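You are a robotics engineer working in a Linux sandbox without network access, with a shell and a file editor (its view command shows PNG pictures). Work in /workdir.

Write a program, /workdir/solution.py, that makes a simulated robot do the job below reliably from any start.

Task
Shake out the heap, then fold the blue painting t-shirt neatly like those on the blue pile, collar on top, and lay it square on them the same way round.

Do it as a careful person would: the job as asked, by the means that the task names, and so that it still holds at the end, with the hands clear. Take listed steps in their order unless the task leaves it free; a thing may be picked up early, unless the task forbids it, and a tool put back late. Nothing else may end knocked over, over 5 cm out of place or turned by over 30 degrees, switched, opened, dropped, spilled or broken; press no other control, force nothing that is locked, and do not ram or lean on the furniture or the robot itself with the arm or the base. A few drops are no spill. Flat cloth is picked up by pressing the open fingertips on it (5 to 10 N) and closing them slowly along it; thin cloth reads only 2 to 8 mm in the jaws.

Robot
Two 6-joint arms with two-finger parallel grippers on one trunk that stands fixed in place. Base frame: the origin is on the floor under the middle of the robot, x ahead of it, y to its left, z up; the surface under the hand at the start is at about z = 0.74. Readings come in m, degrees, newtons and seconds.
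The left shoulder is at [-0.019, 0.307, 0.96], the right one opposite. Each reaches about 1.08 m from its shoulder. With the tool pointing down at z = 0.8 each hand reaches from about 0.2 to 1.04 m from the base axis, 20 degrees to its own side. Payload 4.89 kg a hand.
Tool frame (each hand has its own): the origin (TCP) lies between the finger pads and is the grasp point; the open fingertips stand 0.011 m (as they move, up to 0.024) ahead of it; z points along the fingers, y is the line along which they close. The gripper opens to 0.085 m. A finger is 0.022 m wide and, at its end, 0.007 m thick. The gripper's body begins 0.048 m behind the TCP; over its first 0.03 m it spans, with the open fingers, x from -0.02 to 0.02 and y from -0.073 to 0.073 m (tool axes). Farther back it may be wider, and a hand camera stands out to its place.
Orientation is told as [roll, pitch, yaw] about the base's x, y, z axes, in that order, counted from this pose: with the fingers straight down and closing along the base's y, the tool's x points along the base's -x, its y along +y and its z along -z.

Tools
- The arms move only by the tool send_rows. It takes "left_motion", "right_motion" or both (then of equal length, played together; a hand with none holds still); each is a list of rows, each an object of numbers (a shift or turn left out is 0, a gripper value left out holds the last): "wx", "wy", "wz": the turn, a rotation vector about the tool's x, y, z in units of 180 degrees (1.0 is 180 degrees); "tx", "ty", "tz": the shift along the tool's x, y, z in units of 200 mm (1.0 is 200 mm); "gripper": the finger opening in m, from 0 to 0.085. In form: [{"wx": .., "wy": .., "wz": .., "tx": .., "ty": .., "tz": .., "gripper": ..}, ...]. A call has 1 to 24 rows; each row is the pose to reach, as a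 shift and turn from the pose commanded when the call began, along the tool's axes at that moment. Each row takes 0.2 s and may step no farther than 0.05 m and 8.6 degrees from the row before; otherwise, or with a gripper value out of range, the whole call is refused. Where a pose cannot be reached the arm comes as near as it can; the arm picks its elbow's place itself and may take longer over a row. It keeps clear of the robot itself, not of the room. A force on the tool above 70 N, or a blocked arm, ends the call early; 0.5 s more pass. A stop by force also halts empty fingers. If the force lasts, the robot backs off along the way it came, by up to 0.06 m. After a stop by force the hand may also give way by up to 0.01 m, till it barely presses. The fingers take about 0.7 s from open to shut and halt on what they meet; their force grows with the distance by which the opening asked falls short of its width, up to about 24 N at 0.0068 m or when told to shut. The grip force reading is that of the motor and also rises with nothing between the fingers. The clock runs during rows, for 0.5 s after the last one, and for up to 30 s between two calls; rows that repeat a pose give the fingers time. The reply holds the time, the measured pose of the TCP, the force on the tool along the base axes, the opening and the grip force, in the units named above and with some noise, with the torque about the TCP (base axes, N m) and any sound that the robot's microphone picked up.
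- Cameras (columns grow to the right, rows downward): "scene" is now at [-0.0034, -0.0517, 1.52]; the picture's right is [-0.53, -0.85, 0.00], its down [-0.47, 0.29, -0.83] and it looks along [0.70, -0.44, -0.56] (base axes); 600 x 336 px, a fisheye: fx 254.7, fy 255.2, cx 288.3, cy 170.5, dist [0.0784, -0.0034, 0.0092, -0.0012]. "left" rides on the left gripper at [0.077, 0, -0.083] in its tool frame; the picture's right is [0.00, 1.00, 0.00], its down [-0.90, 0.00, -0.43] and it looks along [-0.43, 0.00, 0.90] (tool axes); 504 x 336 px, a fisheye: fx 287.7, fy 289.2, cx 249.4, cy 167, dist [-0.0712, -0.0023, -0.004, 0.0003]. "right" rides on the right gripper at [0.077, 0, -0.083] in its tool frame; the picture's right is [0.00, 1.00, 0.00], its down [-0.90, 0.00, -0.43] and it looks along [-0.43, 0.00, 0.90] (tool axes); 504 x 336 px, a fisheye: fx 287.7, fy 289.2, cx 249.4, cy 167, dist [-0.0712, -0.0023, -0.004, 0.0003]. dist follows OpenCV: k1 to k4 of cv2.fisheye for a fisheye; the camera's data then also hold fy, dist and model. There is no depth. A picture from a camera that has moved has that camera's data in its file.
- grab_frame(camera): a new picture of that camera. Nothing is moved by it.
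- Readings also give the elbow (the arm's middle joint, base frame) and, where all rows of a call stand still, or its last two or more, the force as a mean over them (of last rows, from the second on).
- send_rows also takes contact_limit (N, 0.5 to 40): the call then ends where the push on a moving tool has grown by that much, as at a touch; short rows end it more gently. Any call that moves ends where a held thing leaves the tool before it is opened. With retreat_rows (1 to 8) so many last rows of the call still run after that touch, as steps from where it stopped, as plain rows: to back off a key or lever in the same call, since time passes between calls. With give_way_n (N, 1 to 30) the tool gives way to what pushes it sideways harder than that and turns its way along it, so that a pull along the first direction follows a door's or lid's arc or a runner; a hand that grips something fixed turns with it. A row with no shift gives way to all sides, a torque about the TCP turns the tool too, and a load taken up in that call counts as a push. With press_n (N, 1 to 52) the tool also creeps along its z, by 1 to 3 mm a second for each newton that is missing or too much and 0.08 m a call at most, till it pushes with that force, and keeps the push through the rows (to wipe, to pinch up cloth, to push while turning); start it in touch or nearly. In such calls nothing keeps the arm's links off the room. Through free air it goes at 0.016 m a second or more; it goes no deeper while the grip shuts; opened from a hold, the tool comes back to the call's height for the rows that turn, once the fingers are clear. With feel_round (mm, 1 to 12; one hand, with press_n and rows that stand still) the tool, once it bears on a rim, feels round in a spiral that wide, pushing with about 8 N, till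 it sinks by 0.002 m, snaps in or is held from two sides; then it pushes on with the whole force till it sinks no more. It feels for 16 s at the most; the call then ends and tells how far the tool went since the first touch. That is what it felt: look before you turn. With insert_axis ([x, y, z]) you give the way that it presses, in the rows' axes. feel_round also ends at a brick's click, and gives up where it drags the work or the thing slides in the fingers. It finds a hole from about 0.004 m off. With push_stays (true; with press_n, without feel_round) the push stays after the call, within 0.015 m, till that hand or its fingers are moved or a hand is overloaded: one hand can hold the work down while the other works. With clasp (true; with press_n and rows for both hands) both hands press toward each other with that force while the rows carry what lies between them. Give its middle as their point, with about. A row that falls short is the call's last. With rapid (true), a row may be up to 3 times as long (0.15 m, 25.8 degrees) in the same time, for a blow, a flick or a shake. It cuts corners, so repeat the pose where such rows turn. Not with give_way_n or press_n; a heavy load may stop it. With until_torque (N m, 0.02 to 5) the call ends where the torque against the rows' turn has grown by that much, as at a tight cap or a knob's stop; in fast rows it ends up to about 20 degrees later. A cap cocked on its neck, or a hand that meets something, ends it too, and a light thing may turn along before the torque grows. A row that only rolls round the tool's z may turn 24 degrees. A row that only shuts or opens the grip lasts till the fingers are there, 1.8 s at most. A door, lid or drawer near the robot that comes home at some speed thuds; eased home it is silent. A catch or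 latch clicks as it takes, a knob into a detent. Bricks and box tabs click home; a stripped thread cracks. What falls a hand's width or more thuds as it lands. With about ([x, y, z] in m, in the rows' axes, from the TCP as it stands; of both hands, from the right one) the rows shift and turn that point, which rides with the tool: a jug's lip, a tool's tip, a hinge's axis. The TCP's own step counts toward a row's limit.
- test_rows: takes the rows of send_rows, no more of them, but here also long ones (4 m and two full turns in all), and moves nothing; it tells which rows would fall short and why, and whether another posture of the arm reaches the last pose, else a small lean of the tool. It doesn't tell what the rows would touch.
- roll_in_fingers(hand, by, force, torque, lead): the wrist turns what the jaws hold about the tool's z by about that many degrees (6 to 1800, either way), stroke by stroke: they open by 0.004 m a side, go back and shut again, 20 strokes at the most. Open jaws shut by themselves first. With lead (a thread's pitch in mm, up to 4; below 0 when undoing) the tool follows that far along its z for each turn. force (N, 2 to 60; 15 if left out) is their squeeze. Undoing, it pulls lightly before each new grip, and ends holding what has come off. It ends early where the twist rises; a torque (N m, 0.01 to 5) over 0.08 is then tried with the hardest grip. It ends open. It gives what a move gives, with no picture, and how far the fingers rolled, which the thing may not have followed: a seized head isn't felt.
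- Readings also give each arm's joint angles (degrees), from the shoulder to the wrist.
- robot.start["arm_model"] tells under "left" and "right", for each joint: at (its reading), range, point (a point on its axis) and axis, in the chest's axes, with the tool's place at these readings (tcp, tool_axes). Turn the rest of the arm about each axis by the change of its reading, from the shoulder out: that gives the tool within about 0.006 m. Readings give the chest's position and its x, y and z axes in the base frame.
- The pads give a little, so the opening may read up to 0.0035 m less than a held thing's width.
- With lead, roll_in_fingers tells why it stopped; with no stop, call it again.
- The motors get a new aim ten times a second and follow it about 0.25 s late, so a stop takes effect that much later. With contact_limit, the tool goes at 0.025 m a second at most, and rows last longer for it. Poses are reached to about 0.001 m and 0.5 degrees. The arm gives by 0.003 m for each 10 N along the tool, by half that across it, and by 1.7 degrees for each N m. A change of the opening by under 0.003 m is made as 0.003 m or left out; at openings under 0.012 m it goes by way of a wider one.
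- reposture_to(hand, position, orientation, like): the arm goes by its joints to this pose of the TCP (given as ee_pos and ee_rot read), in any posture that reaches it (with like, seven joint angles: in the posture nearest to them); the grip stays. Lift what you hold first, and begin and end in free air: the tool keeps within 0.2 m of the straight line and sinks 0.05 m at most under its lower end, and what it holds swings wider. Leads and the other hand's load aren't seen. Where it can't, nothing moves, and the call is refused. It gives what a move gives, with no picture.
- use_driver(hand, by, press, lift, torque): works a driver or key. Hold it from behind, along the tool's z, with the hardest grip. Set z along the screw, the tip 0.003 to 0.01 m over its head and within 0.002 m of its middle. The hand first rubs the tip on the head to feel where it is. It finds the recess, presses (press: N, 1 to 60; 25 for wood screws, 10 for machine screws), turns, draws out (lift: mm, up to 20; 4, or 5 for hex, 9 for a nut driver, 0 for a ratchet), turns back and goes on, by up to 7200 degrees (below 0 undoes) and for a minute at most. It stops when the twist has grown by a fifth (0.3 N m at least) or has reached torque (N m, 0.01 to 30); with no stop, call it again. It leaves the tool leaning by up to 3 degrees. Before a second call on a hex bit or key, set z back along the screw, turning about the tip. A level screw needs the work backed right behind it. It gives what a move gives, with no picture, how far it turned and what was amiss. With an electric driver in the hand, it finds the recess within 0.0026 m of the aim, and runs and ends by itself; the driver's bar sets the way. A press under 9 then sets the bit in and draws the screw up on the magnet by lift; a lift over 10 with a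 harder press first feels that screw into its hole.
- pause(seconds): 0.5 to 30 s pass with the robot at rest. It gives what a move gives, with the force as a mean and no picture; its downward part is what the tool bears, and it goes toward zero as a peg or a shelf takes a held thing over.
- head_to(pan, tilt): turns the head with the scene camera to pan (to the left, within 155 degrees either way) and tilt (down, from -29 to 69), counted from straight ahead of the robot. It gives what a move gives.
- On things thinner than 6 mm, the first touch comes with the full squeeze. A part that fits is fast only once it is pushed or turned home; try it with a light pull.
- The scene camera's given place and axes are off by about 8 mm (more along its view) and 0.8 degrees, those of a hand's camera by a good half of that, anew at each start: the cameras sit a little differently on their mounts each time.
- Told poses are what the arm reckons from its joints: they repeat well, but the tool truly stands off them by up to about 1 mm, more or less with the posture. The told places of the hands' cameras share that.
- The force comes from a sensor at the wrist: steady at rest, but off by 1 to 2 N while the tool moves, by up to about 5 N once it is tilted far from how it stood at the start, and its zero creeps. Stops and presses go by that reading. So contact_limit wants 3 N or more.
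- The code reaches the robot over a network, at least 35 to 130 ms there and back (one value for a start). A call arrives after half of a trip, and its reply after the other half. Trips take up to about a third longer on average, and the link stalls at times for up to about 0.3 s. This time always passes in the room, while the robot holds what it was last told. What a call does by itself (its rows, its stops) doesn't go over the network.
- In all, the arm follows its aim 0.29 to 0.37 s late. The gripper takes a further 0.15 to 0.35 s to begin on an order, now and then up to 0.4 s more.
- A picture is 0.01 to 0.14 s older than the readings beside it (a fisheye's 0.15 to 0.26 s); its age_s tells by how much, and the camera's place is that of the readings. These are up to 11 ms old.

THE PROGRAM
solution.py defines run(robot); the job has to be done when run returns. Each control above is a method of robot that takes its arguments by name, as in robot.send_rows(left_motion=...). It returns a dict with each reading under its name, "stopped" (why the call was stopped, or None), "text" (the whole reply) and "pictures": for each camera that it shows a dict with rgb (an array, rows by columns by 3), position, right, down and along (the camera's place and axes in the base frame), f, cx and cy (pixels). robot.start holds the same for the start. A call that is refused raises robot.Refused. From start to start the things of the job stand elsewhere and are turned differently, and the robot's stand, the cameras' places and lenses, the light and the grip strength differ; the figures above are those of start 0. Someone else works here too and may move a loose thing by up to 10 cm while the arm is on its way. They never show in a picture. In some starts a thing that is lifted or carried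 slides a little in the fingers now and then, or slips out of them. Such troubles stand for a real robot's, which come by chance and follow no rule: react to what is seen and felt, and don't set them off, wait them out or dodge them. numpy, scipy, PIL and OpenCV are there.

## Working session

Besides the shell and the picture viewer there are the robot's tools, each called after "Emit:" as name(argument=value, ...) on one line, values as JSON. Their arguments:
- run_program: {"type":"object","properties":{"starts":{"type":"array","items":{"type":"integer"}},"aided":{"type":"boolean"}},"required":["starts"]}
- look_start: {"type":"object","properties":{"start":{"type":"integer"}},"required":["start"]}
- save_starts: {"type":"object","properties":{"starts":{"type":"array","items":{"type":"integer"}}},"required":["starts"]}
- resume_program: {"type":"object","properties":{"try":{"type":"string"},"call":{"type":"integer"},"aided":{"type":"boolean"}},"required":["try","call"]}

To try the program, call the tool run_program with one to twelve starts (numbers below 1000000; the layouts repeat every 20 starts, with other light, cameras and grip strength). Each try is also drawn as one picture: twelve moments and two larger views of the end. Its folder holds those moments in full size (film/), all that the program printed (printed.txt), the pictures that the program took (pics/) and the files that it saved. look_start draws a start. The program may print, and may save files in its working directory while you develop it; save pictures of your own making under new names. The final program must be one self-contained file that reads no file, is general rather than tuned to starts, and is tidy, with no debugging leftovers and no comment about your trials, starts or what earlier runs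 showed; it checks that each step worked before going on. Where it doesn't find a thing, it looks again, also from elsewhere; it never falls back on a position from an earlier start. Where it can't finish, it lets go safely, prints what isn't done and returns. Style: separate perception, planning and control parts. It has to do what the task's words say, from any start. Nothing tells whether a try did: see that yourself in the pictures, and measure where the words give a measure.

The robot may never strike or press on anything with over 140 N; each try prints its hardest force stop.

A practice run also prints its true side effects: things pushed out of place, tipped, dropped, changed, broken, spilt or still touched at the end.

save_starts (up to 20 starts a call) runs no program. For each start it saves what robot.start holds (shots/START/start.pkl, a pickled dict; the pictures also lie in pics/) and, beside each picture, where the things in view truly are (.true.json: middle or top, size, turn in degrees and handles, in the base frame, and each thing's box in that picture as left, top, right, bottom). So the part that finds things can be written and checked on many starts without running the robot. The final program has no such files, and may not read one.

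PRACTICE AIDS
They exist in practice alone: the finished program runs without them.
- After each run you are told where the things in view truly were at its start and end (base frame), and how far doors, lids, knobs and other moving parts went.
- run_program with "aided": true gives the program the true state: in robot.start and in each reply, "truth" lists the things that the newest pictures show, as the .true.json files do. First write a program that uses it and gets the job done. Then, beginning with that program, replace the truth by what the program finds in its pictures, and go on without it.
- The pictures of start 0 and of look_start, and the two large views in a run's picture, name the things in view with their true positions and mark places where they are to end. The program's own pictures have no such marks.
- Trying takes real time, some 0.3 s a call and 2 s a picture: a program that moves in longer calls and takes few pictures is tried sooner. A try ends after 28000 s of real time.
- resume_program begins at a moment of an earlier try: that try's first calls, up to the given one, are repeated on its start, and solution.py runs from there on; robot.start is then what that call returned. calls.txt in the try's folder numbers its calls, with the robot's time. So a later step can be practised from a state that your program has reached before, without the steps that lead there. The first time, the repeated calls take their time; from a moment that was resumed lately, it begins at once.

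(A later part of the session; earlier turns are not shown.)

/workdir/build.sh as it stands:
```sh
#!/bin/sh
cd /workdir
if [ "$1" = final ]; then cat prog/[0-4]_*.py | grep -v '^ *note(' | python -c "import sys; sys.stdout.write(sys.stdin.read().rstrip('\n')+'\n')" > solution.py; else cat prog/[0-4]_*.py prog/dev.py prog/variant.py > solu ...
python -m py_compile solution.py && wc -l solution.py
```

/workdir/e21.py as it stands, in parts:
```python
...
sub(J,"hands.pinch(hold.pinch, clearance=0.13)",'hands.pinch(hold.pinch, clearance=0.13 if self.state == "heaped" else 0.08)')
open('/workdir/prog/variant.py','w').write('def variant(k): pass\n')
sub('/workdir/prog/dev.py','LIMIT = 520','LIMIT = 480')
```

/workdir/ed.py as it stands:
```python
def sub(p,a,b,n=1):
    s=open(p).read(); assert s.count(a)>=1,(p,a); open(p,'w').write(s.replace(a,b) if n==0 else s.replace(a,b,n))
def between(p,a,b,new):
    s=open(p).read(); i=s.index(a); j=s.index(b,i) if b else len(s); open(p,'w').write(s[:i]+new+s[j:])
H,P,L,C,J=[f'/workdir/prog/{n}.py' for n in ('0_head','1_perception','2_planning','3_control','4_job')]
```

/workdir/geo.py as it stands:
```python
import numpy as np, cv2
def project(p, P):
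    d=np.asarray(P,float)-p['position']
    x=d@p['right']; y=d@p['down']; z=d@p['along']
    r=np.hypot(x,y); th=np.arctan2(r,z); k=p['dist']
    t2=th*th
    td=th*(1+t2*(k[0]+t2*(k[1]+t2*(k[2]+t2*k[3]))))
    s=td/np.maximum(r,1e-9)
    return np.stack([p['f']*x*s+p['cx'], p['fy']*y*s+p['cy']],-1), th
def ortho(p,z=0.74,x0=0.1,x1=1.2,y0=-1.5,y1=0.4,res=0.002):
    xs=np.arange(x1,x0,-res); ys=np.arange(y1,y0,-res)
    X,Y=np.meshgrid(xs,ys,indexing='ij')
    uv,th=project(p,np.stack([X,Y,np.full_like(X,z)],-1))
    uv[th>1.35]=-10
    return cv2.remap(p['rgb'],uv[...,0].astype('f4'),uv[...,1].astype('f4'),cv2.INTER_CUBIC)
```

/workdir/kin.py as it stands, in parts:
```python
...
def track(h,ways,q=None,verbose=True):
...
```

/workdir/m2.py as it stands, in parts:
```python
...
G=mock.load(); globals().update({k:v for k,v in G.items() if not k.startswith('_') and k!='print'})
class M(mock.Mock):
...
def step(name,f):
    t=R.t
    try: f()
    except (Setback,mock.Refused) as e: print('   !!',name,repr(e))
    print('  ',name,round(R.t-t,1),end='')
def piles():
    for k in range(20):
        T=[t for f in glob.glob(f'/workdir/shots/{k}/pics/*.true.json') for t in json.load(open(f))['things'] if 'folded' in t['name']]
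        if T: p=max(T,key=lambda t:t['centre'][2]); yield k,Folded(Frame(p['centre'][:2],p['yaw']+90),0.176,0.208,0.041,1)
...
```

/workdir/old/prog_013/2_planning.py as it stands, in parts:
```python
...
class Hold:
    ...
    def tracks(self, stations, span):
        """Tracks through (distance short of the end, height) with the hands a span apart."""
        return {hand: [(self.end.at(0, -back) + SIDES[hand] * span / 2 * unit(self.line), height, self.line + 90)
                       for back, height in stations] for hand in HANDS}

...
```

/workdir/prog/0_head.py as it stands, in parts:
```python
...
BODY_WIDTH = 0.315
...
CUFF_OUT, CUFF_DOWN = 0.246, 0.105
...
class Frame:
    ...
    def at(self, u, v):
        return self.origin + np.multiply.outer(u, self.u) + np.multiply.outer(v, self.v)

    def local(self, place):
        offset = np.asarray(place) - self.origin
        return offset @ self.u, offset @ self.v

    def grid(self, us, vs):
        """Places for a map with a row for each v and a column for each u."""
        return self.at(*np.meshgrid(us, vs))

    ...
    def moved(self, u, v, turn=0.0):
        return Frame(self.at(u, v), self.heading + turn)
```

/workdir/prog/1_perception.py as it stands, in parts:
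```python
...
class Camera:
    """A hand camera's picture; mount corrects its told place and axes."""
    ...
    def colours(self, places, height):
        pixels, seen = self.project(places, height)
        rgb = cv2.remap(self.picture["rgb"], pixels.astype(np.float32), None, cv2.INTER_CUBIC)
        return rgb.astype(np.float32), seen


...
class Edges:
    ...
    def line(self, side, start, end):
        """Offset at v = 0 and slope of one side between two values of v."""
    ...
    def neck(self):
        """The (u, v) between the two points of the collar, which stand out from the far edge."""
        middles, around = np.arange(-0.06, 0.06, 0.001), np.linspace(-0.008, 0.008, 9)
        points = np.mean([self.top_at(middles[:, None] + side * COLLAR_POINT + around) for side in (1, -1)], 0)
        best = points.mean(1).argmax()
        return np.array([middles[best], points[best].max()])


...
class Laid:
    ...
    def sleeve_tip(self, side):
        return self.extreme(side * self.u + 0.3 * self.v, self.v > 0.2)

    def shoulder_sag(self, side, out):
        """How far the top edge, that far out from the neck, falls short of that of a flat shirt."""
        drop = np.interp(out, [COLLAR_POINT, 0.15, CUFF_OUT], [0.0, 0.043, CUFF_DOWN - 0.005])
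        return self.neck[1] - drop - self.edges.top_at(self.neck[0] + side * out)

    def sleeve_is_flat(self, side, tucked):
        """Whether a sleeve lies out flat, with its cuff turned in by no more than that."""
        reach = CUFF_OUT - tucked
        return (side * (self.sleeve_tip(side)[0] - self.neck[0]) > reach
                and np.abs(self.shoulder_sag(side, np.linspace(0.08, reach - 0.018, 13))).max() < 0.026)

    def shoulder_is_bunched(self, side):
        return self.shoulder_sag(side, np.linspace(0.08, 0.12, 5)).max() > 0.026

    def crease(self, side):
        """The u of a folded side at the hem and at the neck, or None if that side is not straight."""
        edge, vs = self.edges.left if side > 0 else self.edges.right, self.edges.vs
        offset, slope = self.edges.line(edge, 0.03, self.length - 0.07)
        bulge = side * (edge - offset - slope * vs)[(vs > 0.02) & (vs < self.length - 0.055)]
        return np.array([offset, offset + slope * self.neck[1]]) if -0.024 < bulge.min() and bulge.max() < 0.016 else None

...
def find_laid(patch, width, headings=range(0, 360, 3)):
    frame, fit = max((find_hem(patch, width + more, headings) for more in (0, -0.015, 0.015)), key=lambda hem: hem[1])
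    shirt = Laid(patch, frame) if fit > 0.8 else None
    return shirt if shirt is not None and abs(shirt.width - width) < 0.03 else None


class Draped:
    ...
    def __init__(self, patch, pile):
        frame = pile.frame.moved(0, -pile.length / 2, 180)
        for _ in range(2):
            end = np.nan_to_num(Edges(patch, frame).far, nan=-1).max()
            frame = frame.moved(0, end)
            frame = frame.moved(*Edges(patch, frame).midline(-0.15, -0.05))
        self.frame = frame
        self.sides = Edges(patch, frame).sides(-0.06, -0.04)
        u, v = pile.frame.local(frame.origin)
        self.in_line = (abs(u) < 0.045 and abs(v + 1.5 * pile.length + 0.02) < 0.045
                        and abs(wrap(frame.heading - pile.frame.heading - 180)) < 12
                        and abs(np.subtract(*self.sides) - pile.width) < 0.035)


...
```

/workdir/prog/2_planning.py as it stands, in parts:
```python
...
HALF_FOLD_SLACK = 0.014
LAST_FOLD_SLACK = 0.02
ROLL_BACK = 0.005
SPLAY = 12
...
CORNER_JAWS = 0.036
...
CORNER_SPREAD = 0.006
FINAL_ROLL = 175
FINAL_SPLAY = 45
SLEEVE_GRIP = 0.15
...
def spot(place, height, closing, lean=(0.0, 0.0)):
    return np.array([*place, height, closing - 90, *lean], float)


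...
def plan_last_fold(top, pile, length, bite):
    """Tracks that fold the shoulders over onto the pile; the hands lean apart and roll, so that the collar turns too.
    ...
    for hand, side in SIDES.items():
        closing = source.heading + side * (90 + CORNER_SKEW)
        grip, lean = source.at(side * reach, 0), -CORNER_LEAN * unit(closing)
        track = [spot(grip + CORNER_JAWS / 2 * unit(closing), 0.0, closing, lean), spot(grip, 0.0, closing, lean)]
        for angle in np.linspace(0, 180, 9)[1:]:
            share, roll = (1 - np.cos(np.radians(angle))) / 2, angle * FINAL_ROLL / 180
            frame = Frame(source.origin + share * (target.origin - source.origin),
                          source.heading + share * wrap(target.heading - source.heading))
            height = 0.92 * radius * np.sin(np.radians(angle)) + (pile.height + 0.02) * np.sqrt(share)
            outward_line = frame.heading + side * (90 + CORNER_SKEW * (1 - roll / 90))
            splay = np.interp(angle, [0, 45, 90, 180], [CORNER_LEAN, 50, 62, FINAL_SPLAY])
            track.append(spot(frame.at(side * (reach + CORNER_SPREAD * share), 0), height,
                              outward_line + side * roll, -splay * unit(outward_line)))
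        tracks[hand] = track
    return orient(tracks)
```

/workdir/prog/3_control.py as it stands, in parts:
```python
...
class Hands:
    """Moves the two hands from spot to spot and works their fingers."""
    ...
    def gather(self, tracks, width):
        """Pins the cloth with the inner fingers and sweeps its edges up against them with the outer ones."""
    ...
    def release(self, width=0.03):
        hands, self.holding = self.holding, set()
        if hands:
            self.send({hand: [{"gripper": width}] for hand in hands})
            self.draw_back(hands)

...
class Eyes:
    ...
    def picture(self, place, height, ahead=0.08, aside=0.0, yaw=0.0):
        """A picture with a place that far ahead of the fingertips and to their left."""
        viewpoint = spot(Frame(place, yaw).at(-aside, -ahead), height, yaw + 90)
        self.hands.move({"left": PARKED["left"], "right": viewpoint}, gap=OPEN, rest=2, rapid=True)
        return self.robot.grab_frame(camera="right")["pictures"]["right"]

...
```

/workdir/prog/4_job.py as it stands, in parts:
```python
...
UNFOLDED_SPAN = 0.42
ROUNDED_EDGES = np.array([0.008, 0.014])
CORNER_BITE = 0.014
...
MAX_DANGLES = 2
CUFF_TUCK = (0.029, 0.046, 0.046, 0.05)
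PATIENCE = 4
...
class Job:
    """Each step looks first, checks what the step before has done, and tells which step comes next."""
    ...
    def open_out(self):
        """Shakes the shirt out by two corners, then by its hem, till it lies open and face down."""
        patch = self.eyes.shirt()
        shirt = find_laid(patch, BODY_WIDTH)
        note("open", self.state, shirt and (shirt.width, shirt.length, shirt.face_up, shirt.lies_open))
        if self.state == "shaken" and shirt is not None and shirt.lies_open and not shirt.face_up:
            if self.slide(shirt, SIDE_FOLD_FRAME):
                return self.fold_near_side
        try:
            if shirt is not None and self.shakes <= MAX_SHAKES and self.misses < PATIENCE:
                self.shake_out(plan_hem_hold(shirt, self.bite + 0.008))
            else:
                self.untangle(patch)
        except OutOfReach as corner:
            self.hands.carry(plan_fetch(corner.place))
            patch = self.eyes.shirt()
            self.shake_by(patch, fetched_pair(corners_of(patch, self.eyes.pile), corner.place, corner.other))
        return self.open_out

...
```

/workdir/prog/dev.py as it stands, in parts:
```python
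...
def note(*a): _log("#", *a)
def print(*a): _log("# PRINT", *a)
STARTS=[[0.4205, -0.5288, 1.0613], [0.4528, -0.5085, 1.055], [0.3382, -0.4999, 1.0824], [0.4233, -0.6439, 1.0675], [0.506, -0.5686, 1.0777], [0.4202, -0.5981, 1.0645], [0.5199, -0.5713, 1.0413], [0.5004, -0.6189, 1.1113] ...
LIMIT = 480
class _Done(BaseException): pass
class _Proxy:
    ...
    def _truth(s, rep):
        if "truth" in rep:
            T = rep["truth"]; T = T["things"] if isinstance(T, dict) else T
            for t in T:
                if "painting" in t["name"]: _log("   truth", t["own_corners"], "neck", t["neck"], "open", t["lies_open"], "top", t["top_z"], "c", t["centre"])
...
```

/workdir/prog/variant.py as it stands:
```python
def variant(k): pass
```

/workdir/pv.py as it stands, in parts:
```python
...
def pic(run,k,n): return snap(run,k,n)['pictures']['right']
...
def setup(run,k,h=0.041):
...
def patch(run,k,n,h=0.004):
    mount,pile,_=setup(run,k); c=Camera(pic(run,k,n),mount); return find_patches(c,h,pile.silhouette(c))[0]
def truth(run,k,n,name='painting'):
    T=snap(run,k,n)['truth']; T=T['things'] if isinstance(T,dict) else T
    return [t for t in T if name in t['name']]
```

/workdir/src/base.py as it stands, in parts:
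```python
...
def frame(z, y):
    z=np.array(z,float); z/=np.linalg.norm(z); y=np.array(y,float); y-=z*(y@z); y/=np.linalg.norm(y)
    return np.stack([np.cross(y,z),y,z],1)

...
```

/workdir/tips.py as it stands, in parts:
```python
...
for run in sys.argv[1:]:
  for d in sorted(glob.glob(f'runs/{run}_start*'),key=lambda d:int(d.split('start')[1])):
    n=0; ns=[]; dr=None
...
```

```bash
cd /workdir && for d in runs/019_*; do echo $d $(grep -h "^# placed" $d/log.txt | head -1) $(grep -h "^# laid" $d/log.txt | grep -E " 0.1[789][0-9]* 0.4" | tail -1 | awk '{print $NF}') $(grep -h "^# draped" $d/log.txt | head -1); done; for d in runs/020_*; do echo $d $(grep -h "^# placed" $d/log.txt | head -1) $(grep -h "^# laid" $d/log.txt | tail -1 | awk '{print $NF}') $(grep -h "^# draped" $d/log.txt | head -1); done; python - <<'EOF'
from pv import *
for k in (101,104,110,113):
    m,p,c=setup('019',k); T=sorted(truth('019',k,8,'folded') or truth('019',k,7,'folded'),key=lambda t:-t['centre'][2])[0]
    print(k,np.round(p.frame.local(T['centre'][:2]),4),round(p.width,3),round(p.length,3),T)
EOF
```

```text
runs/019_start101 # placed [0.0059 0.0035] 2.0000 -0.0922 0.0972 -0.1074 0.1136 0.4350] # draped [-0.0044 -0.3270] 0.0000 [0.0890 -0.0890]
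runs/019_start102 # placed [0.0103 -0.0014] -2.0000 -0.0931 0.1033 -0.1086 0.1210 0.4390] # draped [0.0096 -0.3230] -1.1458 [0.0890 -0.0890]
runs/019_start104 # placed [0.0061 -0.0033] 0.0000 -0.1017 0.1149 -0.1037 0.0996 0.4350] # draped [0.0104 -0.3130] -2.2906 [0.0890 -0.0880]
runs/019_start105 # placed [0.0103 0.0029] -4.0000 -0.0994 0.1094 -0.1053 0.1110 0.4450] # draped [0.0120 -0.3170] 0.0000 [0.0910 -0.0900]
runs/019_start108 # placed [0.0195 0.0038] -4.0000 -0.0984 0.1064 -0.1066 0.1168 0.4370] # draped [0.0124 -0.3219] -1.1458 [0.0890 -0.0890]
runs/019_start110 # placed [0.0100 -0.0007] 2.0000 -0.0916 0.1038 -0.1045 0.1099 0.4390] # draped [-0.0079 -0.3270] 2.2906 [0.0910 -0.0910]
runs/019_start111 # placed [0.0116 -0.0010] -2.0000 -0.0990 0.1074 -0.1076 0.1053 0.4350] # draped [0.0090 -0.3170] 0.0000 [0.0890 -0.0910]
runs/019_start112 # placed [0.0085 0.0058] 0.0000 -0.1116 0.1028 -0.1088 0.1145 0.4370] # draped [-0.0040 -0.3300] 0.0000 [0.0930 -0.0950]
runs/019_start113 # placed [0.0099 0.0067] -2.0000 -0.0966 0.1026 -0.1056 0.1104 0.4350] # draped [0.0081 -0.3090] 1.1458 [0.0870 -0.0870]
runs/019_start114 # placed [0.0045 -0.0013] -2.0000 -0.0985 0.1014 -0.1076 0.1113 0.4410] # draped [-0.0000 -0.3230] 0.0000 [0.0890 -0.0910]
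runs/019_start118 # placed [0.0041 -0.0022] -4.0000 -0.1021 0.1039 -0.1136 0.1120 0.4170] # draped [0.0066 -0.3280] -1.1458 [0.0890 -0.0850]
runs/019_start119 # placed [0.0185 0.0047] -2.0000 -0.1020 0.1138 -0.1087 0.1164 0.4370] # draped [0.0118 -0.3190] 1.1458 [0.0970 -0.0970]
runs/020_start200 # placed [-0.0023 -0.0035] 2.0000 -0.1028 0.0956 -0.1095 0.1125 0.4370] # draped [-0.0039 -0.3270] -1.1458 [0.0870 -0.0910]
runs/020_start203 # placed [0.0056 -0.0024] 2.0000 -0.0972 0.1005 -0.1127 0.1031 0.4370] # draped [-0.0025 -0.3370] 1.1458 [0.0880 -0.0890]
runs/020_start206 # placed [-0.0019 0.0034] 2.0000 -0.1003 0.0957 -0.1137 0.1108 0.4430] # draped [-0.0064 -0.3390] 0.0000 [0.0870 -0.0880]
runs/020_start207 # placed [-0.0002 0.0049] 0.0000 -0.0981 0.0996 -0.1089 0.1014 0.4390] # draped [0.0018 -0.3280] -2.2915 [0.0890 -0.0890]
runs/020_start209 # placed [0.0011 -0.0042] -4.0000 -0.0968 0.1032 -0.1126 0.1047 0.4350] # draped [0.0064 -0.3310] 0.0000 [0.0900 -0.0930]
runs/020_start213 0.4210]
runs/020_start215 # placed [0.0026 -0.0036] 0.0000 -0.1005 0.1073 -0.1159 0.1033 0.4350] # draped [-0.0048 -0.3370] 0.0000 [0.0970 -0.0960]
runs/020_start216 # placed [0.0000 0.0003] -2.0000 -0.1136 0.1084 -0.1160 0.1140 0.4390] # draped [-0.0038 -0.3471] 0.0000 [0.0970 -0.0890]
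runs/020_start217 0.4250]
runs/020_start222 # placed [0.0042 -0.0021] 0.0000 -0.1040 0.1056 -0.1229 0.1043 0.4350] # draped [-0.0071 -0.3491] 1.1448 [0.0970 -0.0970]
runs/020_start224 # placed [0.0018 -0.0034] -2.0000 -0.1027 0.1068 -0.1149 0.1026 0.4270] # draped [0.0152 -0.3238] -2.2906 [0.0950 -0.0930]
runs/020_start238 # placed [0.0018 -0.0082] 0.0000 -0.1023 0.1028 -0.1132 0.1002 0.4350] # draped [-0.0000 -0.3371] 0.0000 [0.0940 -0.0930]
101 [-0.0001  0.0064] 0.174 0.212 {'name': 'folded blue t-shirt', 'centre': [0.811, -0.124, 0.771], 'size': [0.189, 0.229, 0.021], 'yaw': -88.0, 'tilt': 0, 'foot_top_z': [0.761, 0.782]}
104 [-0.0006  0.0039] 0.174 0.206 {'name': 'folded blue t-shirt', 'centre': [0.663, -0.058, 0.771], 'size': [0.189, 0.229, 0.021], 'yaw': -105.0, 'tilt': 0, 'foot_top_z': [0.761, 0.782]}
110 [0.0013 0.0031] 0.174 0.208 {'name': 'folded blue t-shirt', 'centre': [0.681, -0.061, 0.771], 'size': [0.189, 0.229, 0.021], 'yaw': -109.0, 'tilt': 0, 'foot_top_z': [0.761, 0.782]}
113 [0.0019 0.0013] 0.174 0.206 {'name': 'folded blue t-shirt', 'centre': [0.655, -0.052, 0.771], 'size': [0.189, 0.229, 0.021], 'yaw': -97.0, 'tilt': 0, 'foot_top_z': [0.761, 0.782]}
```

```bash
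cd /workdir && python - <<'EOF'
from pv import *
import cv2
ims=[]
for k,n in ((200,18),(203,19),(207,22),(216,21),(224,21)):
    m,p,c=setup('020',k); g=np.arange(-0.15,0.15,0.0008)
    col=[]
    for cam,h in ((c,0.035),(Camera(pic('020',k,n),m),0.058)):
        im=cam.colours(p.frame.grid(-g,-g),h)[0].clip(0,255).astype(np.uint8).copy()
        f=lambda u,v:(int((0.15-u)/0.0008),int((0.15-v)/0.0008))
        cv2.rectangle(im,f(0.0945,0.1145+0.003),f(-0.0945,-0.1145+0.003),(255,0,0),1); col.append(im)
    ims.append(np.vstack(col))
cv2.imwrite('view/s.png',np.hstack(ims)[...,::-1])
EOF
```

```text
(no output)
```

View /workdir/view/s.png

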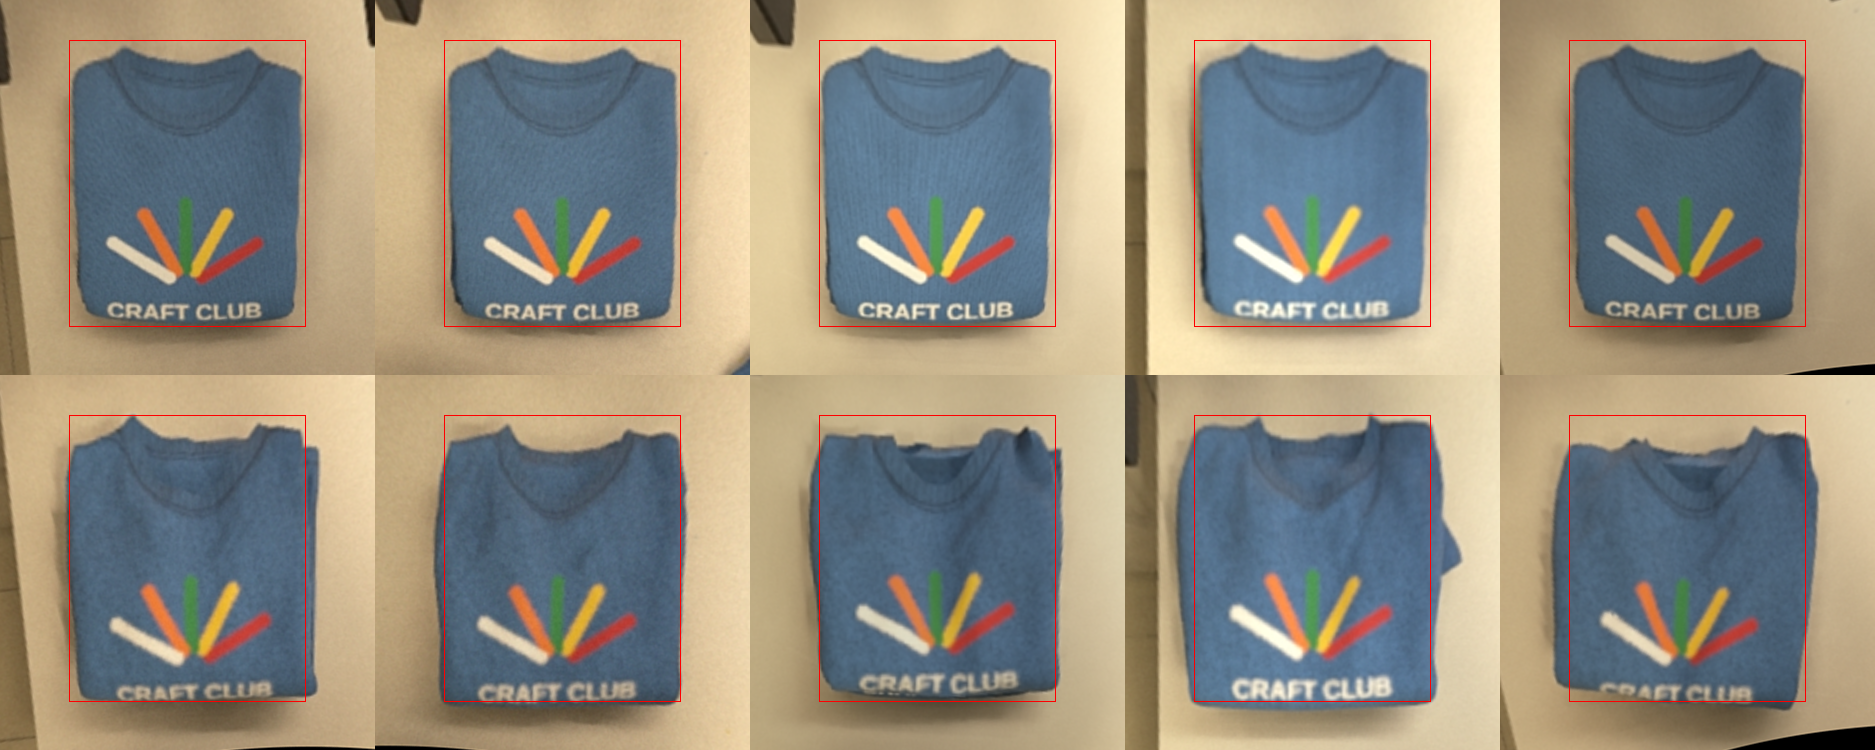

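```bash
cd /workdir && cat > sag.py <<'EOF'
from pv import *
import sys
for run in sys.argv[1:]:
  for d in sorted(glob.glob(f'runs/{run}_start*')):
    k=d.split('start')[1]; s=0; r=0
    for l in open(d+'/log.txt'):
        if l.startswith('   snap'): s=int(l.split()[1])
        if 'shake_out' in l: r=0
        if l.startswith('# sleeves'):
            sh=find_laid(patch(run,k,s),BODY_WIDTH,-82+np.arange(-21,22,3))
            if r>0 and sh: print(run,k,s,'r',r,*[f"| tip {side*(sh.sleeve_tip(side)[0]-sh.neck[0])*1000:.0f} sag {(sh.shoulder_sag(side,np.array([.08,.1,.12,.14,.16,.18,.2]))*1000).round().astype(int)}" for side in (-1,1)])
            r+=1
EOF
python sag.py 019 020; python - <<'EOF'
from pv import *
s=find_laid(patch('020',217,15),0.184); print(s.width,s.crease(1),s.crease(-1),s.neck, s.edges.line(s.edges.left,0.03,s.length-0.07), s.edges.line(s.edges.right,0.03,s.length-0.07))
EOF
```

```text
019 101 14 r 1 | tip 205 sag [ 7  8  7 10 14  8  6] | tip 233 sag [ 3  2  3  4  2 -2  2]
019 101 18 r 2 | tip 215 sag [ 5  4  7  8 10  2 -2] | tip 237 sag [1 2 1 4 2 0 6]
019 101 22 r 3 | tip 222 sag [ 4  1  4  5  7 -1 -5] | tip 240 sag [4 1 2 3 3 1 5]
019 102 15 r 1 | tip 244 sag [7 6 5 4 2 4 4] | tip 225 sag [-1  2 -1  2  2 -4  6]
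019 104 13 r 1 | tip 218 sag [21 22 27 34 28 20 20] | tip 244 sag [ -9 -10  -7  -6  -6  -6  -4]
019 104 14 r 2 | tip 225 sag [19 14 17 20 16  8  4] | tip 248 sag [-5 -4 -3 -2 -2 -2  0]
019 105 18 r 1 | tip 214 sag [ 8  5  6  7 15  9 15] | tip 242 sag [ 2  1 -2 -1  1 -1  5]
019 105 20 r 2 | tip 229 sag [ 2  5  4  5 13 11  7] | tip 243 sag [ 4  3  2  5  7  5 13]
019 108 15 r 1 | tip 221 sag [ 5  6  1  4 10  0  2] | tip 229 sag [1 2 3 4 2 4 8]
019 108 30 r 1 | tip 233 sag [ 4  4  7  8  7  7 14] | tip 233 sag [ 2  3  2  3  1 -3 -4]
019 110 14 r 1 | tip 242 sag [7 8 7 8 4 6 6] | tip 232 sag [-1 -2 -1  0 -4 -6 -4]
019 111 14 r 1 | tip 244 sag [ 5  4  3  2  2 -2 -6] | tip 240 sag [ 5  4  3  8  8  8 12]
019 112 15 r 1 | tip 243 sag [6 4 4 2 1 0 4] | tip 233 sag [ 3  2  0  2  1 -3 -3]
019 113 13 r 1 | tip 237 sag [ 7  6  5  6  8 10  6] | tip 249 sag [1 0 1 4 4 2 2]
019 114 13 r 1 | tip 213 sag [ 7  8  5  6 12  4  4] | tip 233 sag [ 3  2  9 12 10 10  2]
019 114 17 r 2 | tip 215 sag [ 3  5  6  7 13  5  6] | tip 239 sag [2 2 8 8 6 4 3]
019 114 21 r 3 | tip 224 sag [ 3  3  2  5 12 10  3] | tip 244 sag [2 3 7 9 5 5 3]
019 118 14 r 1 | tip 218 sag [14 11  8 17 29 25 29] | tip 240 sag [-2 -3 -4 -3 -3 -5 -7]
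019 118 18 r 2 | tip 230 sag [ 9 10  9 10 10 16 12] | tip 236 sag [1 2 1 2 2 2 2]
020 203 13 r 1 | tip 224 sag [ 6  7  6  7 13  5 11] | tip 233 sag [ 0 -1  2  5  5  3 11]
020 206 17 r 1 | tip 208 sag [ 4  5  4  3  9  3 31] | tip 233 sag [ 4  5  6  7  9 11 19]
020 207 16 r 1 | tip 209 sag [ 6  5 10  7  7  1  1] | tip 236 sag [0 1 0 3 1 3 1]
020 209 14 r 1 | tip 230 sag [ 7  6  7  6  8 10  6] | tip 245 sag [3 2 3 4 4 4 6]
020 213 13 r 1 | tip 226 sag [ 9 10 19 24 32 30 24] | tip 221 sag [-3 -4 -5 -6 -4 -4 -2]
020 213 15 r 2 | tip 187 sag [ 46  47  32  31  33  17 542] | tip 231 sag [-16 -15 -18 -21 -21 -23 -19]
020 213 16 r 3 | tip 221 sag [24 25 28 27 19 21 15] | tip 241 sag [-2 -1 -4 -5 -7 -9 -7]
020 213 29 r 1 | tip 217 sag [ 3  8 25 22 18 12 18] | tip 224 sag [ 7 10 17 24 32 30 20]
020 213 31 r 2 | tip 217 sag [ 4  7 22 19 17 11 15] | tip 243 sag [ 4  3  0 -3 -1  1 -3]
020 215 14 r 1 | tip 226 sag [ 2  3  4  1 -1 -3  1] | tip 224 sag [ 2  1  2  7  9 11 15]
020 216 15 r 1 | tip 239 sag [9 5 5 4 4 1 5] | tip 247 sag [ 2  4  2  4  5 -2 -3]
020 217 13 r 1 | tip 216 sag [  2  -1  -2  -3   5  -7 -13] | tip 226 sag [ 4  3  6 11 13 15 19]
020 222 19 r 1 | tip 210 sag [ 6  5  8  5  3  3 23] | tip 215 sag [ 2 -1  2  3  5  9 21]
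020 224 14 r 1 | tip 230 sag [5 3 3 3 6 9 9] | tip 228 sag [4 4 4 5 6 3 6]
020 238 14 r 1 | tip 229 sag [ 7 10 11  6  6  2 10] | tip 243 sag [ 1  2  1  4  4 10  8]
0.16200000000000014 [0.07667901 0.09737037] [-0.07714815 -0.09266667] [-0.002  0.419] (np.float64(0.07667901234567935), np.float64(0.04938271604938271)) (np.float64(-0.07714814814814794), np.float64(-0.037037037037037035))
```

```bash
cd /workdir && python ov.py 5 0.002 0.74 0.745 020 217:16,17,19,21,23,24,25,27 213:18,19,21,23,24; cat ov.py | head -30
```

```text
import sys,glob,pickle,re,numpy as np
from geo import *; from sheet import sheet
# ov.py cols res size z run start:snap,snap ...   (centred on the blue cloth)
def view(f,res,size,z,centre=None,gain=1.35):
    p=next(iter(pickle.load(open(f,'rb'))['pictures'].values()))
    if centre is None:
        o,a=np.array(p['position']),np.array(p['along']); c=(o+a*(z-o[2])/a[2])[:2]+[0.0,0]
        for r in (0.3,0.22):
            im=ortho(p,z,c[0]-r,c[0]+r,c[1]-r,c[1]+r,0.004).astype(float); m=(im[...,2]-im[...,0])>0.05*(im[...,2]+im[...,0]+20)
            from scipy import ndimage
            lab,n=ndimage.label(m)
            if n:
                k=np.argmax(np.bincount(lab.ravel())[1:])+1; rr,cc=np.nonzero(lab==k); c=np.array([c[0]+r-(rr.min()+rr.max())/2*0.004,c[1]+r-(cc.min()+cc.max())/2*0.004])
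    else: c=centre
    return np.clip(ortho(p,z,c[0]-size/2,c[0]+size/2,c[1]-size/2,c[1]+size/2,res)*gain,0,255).astype('u1')
if __name__=='__main__':
    cols,res,size,z,run=int(sys.argv[1]),*map(float,sys.argv[2:5]),sys.argv[5]; ims=[];L=[]
    for a in sys.argv[6:]:
        k,ns=a.split(':')
        for n in ns.split(','):
            fs=sorted(glob.glob(f'runs/{run}_start{k}/snap_*.pkl')); n=int(n); f=fs[n-1 if n>0 else n]
            ims.append(view(f,res,size,z)); L.append(f'{k}:{int(f[-6:-4])}')
    sheet(ims,'view/s.png',cols,1,L)
```

View /workdir/view/s.png

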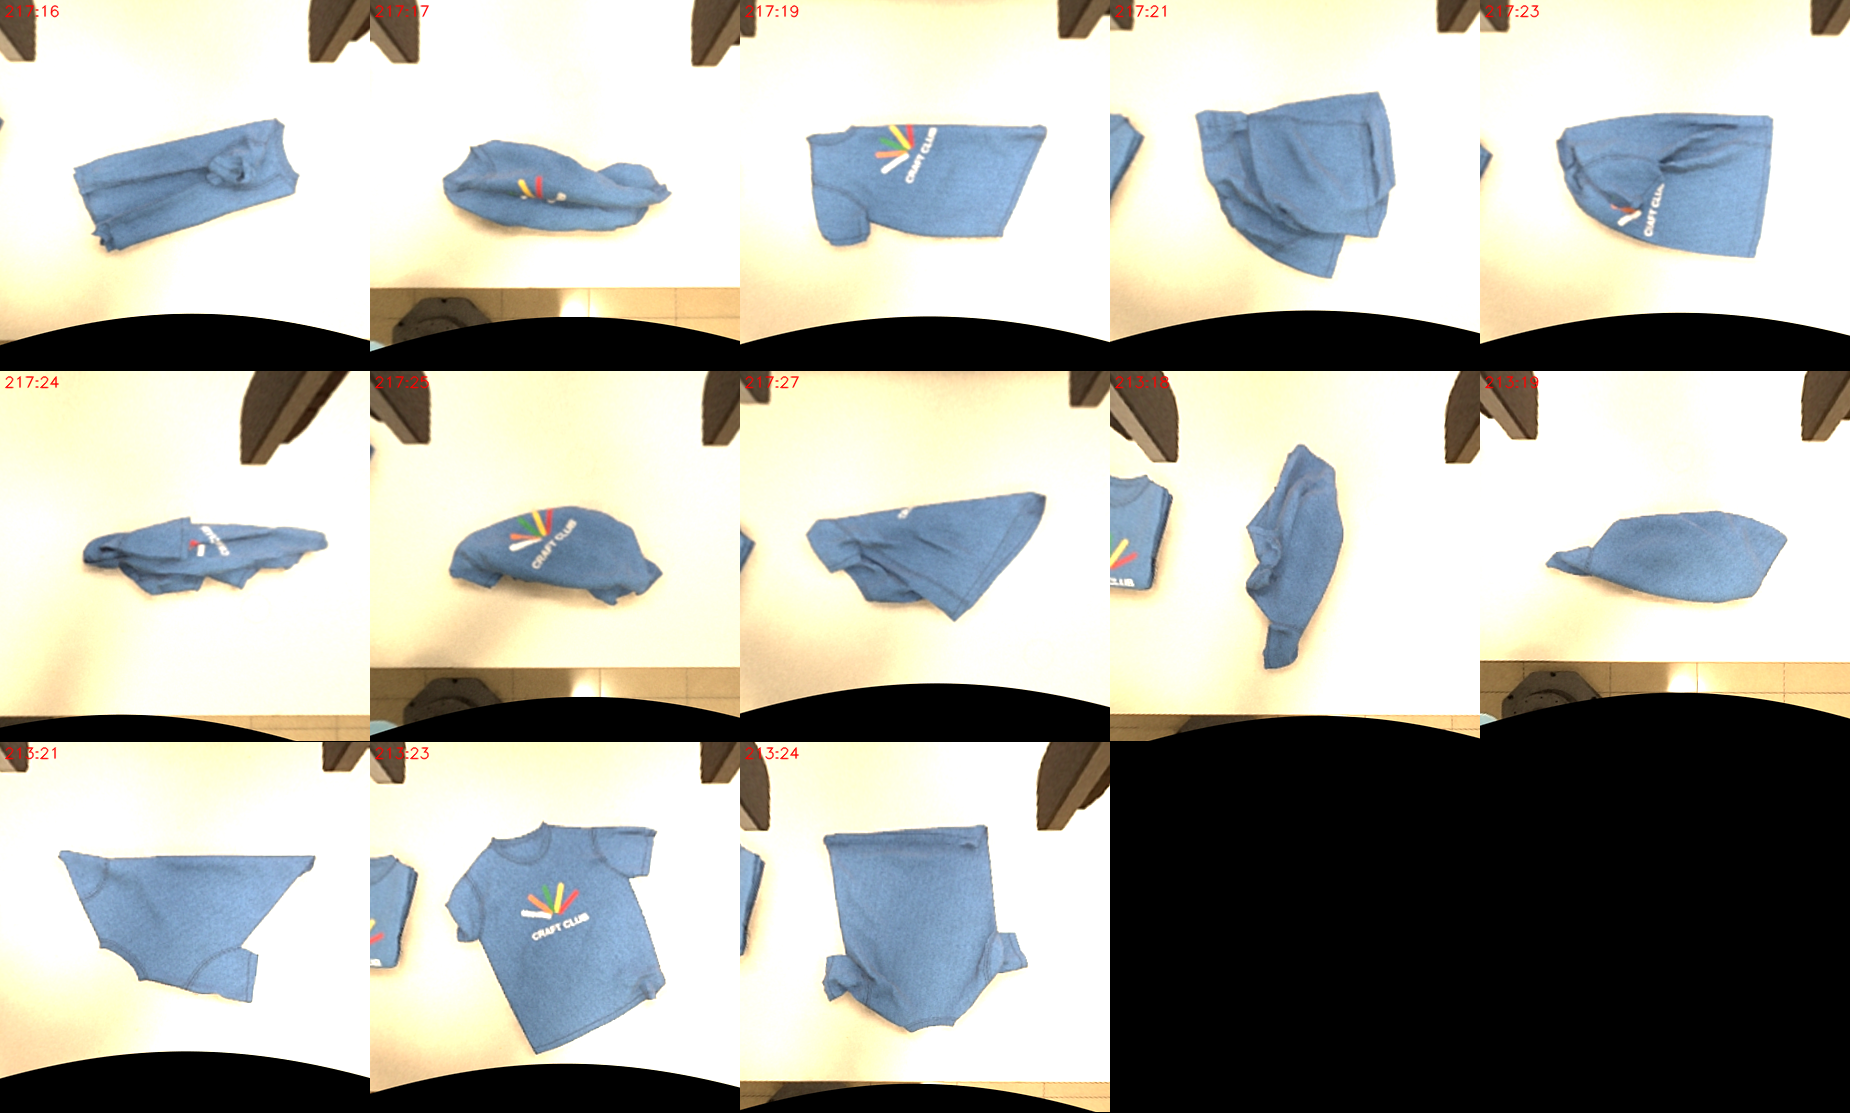

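```bash
cd /workdir && cat > e22.py <<'EOF'
from ed import *
sub(L,"LAST_FOLD_SLACK = 0.02\n","LAST_FOLD_SLACK = 0.011\n")
sub(P,"abs(v + 1.5 * pile.length + 0.02) < 0.045","abs(v + 1.5 * pile.length + 0.012) < 0.045")
sub(J,"ROUNDED_EDGES = np.array([0.008, 0.014])","ROUNDED_EDGES = np.array([0.006, 0.014])")
sub(L,"FINAL_ROLL = 175\n","FINAL_ARC = 0.92\nFINAL_NARROWING = 0.0\nFINAL_ROLL = 175\n")
sub(L,"height = 0.92 * radius","height = FINAL_ARC * radius")
sub(L,"""            track.append(spot(frame.at(side * (reach + CORNER_SPREAD * share), 0), height,
""","""            spread = np.interp(angle, [0, 67.5, 135, 180], [0, -FINAL_NARROWING, -FINAL_NARROWING, CORNER_SPREAD])
            track.append(spot(frame.at(side * (reach + spread), 0), height,
""")
between(P,"    def sleeve_is_flat","    def shoulder_is_bunched",'''    def sleeve_is_flat(self, side, leeway):
        """Whether a sleeve lies out flat, with its cuff and its shoulder turned in by no more than that."""
        reach = CUFF_OUT - 1.2 * leeway
        return (side * (self.sleeve_tip(side)[0] - self.neck[0]) > reach
                and np.abs(self.shoulder_sag(side, np.linspace(0.08, reach - 0.018, 13))).max() < leeway)

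''')
sub(J,"CUFF_TUCK = (0.029, 0.046, 0.046, 0.05)","SLEEVE_LEEWAY = (0.025, 0.036, 0.038, 0.044)")
sub(J,"CUFF_TUCK","SLEEVE_LEEWAY",0)
open('/workdir/prog/variant.py','w').write('''def variant(k):
    global FINAL_ARC, FINAL_NARROWING
    FINAL_ARC, FINAL_NARROWING = [(0.92, 0.025), (0.45, 0.0), (0.55, 0.02)][k % 3]
    note("variant", FINAL_ARC, FINAL_NARROWING)
    go = Hands.go
    def go2(self, tracks, **k):
        import sys
        if sys._getframe(1).f_code.co_name == "fold_onto_pile":
            for a in range(0, 8, 2):
                go(self, {h: t[a:a + 2] for h, t in tracks.items()}, **k); self.robot._truth(self.reading)
        else: go(self, tracks, **k)
    Hands.go = go2
''')
sub('/workdir/prog/dev.py','LIMIT = 480','LIMIT = 335')
EOF
python e22.py && ./build.sh && cat > m3.py <<'EOF'
from m2 import *
R=M(0); J=Job(R); H=J.hands; E=J.eyes
for arc,nar in [(0.92, 0.025), (0.45, 0.0), (0.55, 0.02)]:
    G['FINAL_ARC'],G['FINAL_NARROWING']=arc,nar; print('\n====',arc,nar)
    for k,pile in piles():
        if k not in (1,8,13,17,18): continue
        E.pile=pile; E.picture(pile.frame.at(0,-0.2),0.34,0.03)
        def last():
            top=types.SimpleNamespace(frame=pile.frame.moved(0,-0.325,180),sides=(0.09,-0.09))
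            tr=plan_last_fold(top,pile,0.221,0.022); H.gather(tr,CORNER_JAWS); H.go({h:t[2:] for h,t in tr.items()}); H.release()
        step(f'last {k}',last)
EOF
python m3.py 2>&1 | grep -v "0.011), 'grip', 'grip', 11" | cut -c1-260
```

```text
1407 solution.py

==== 0.92 0.025
Traceback (most recent call last):
  File "/workdir/m3.py", line 11, in <module>
    step(f'last {k}',last)
    ~~~~^^^^^^^^^^^^^^^^^^
  File "/workdir/m2.py", line 17, in step
    t=R.t
      ^
NameError: name 'R' is not defined
```

```bash
cd /workdir && sed -i 's/^R=M(0); J=Job(R)/import m2; m2.R=R=M(0); J=Job(R)/' m3.py && python m3.py 2>&1 | grep -v "0.011), 'grip', 'grip', 11" | cut -c1-260
```

```text
==== 0.92 0.025

   last 1 14.8
   last 8 14.6
   last 13 14.8
   last 17 15.0
   last 18 14.8
==== 0.45 0.0

   last 1 14.8
   last 8 14.6
   last 13 14.8
   last 17 15.0
   last 18 14.8
==== 0.55 0.02

   last 1 14.8
   last 8 14.6
   last 13 14.8
   last 17 15.0
   last 18 14.8
```

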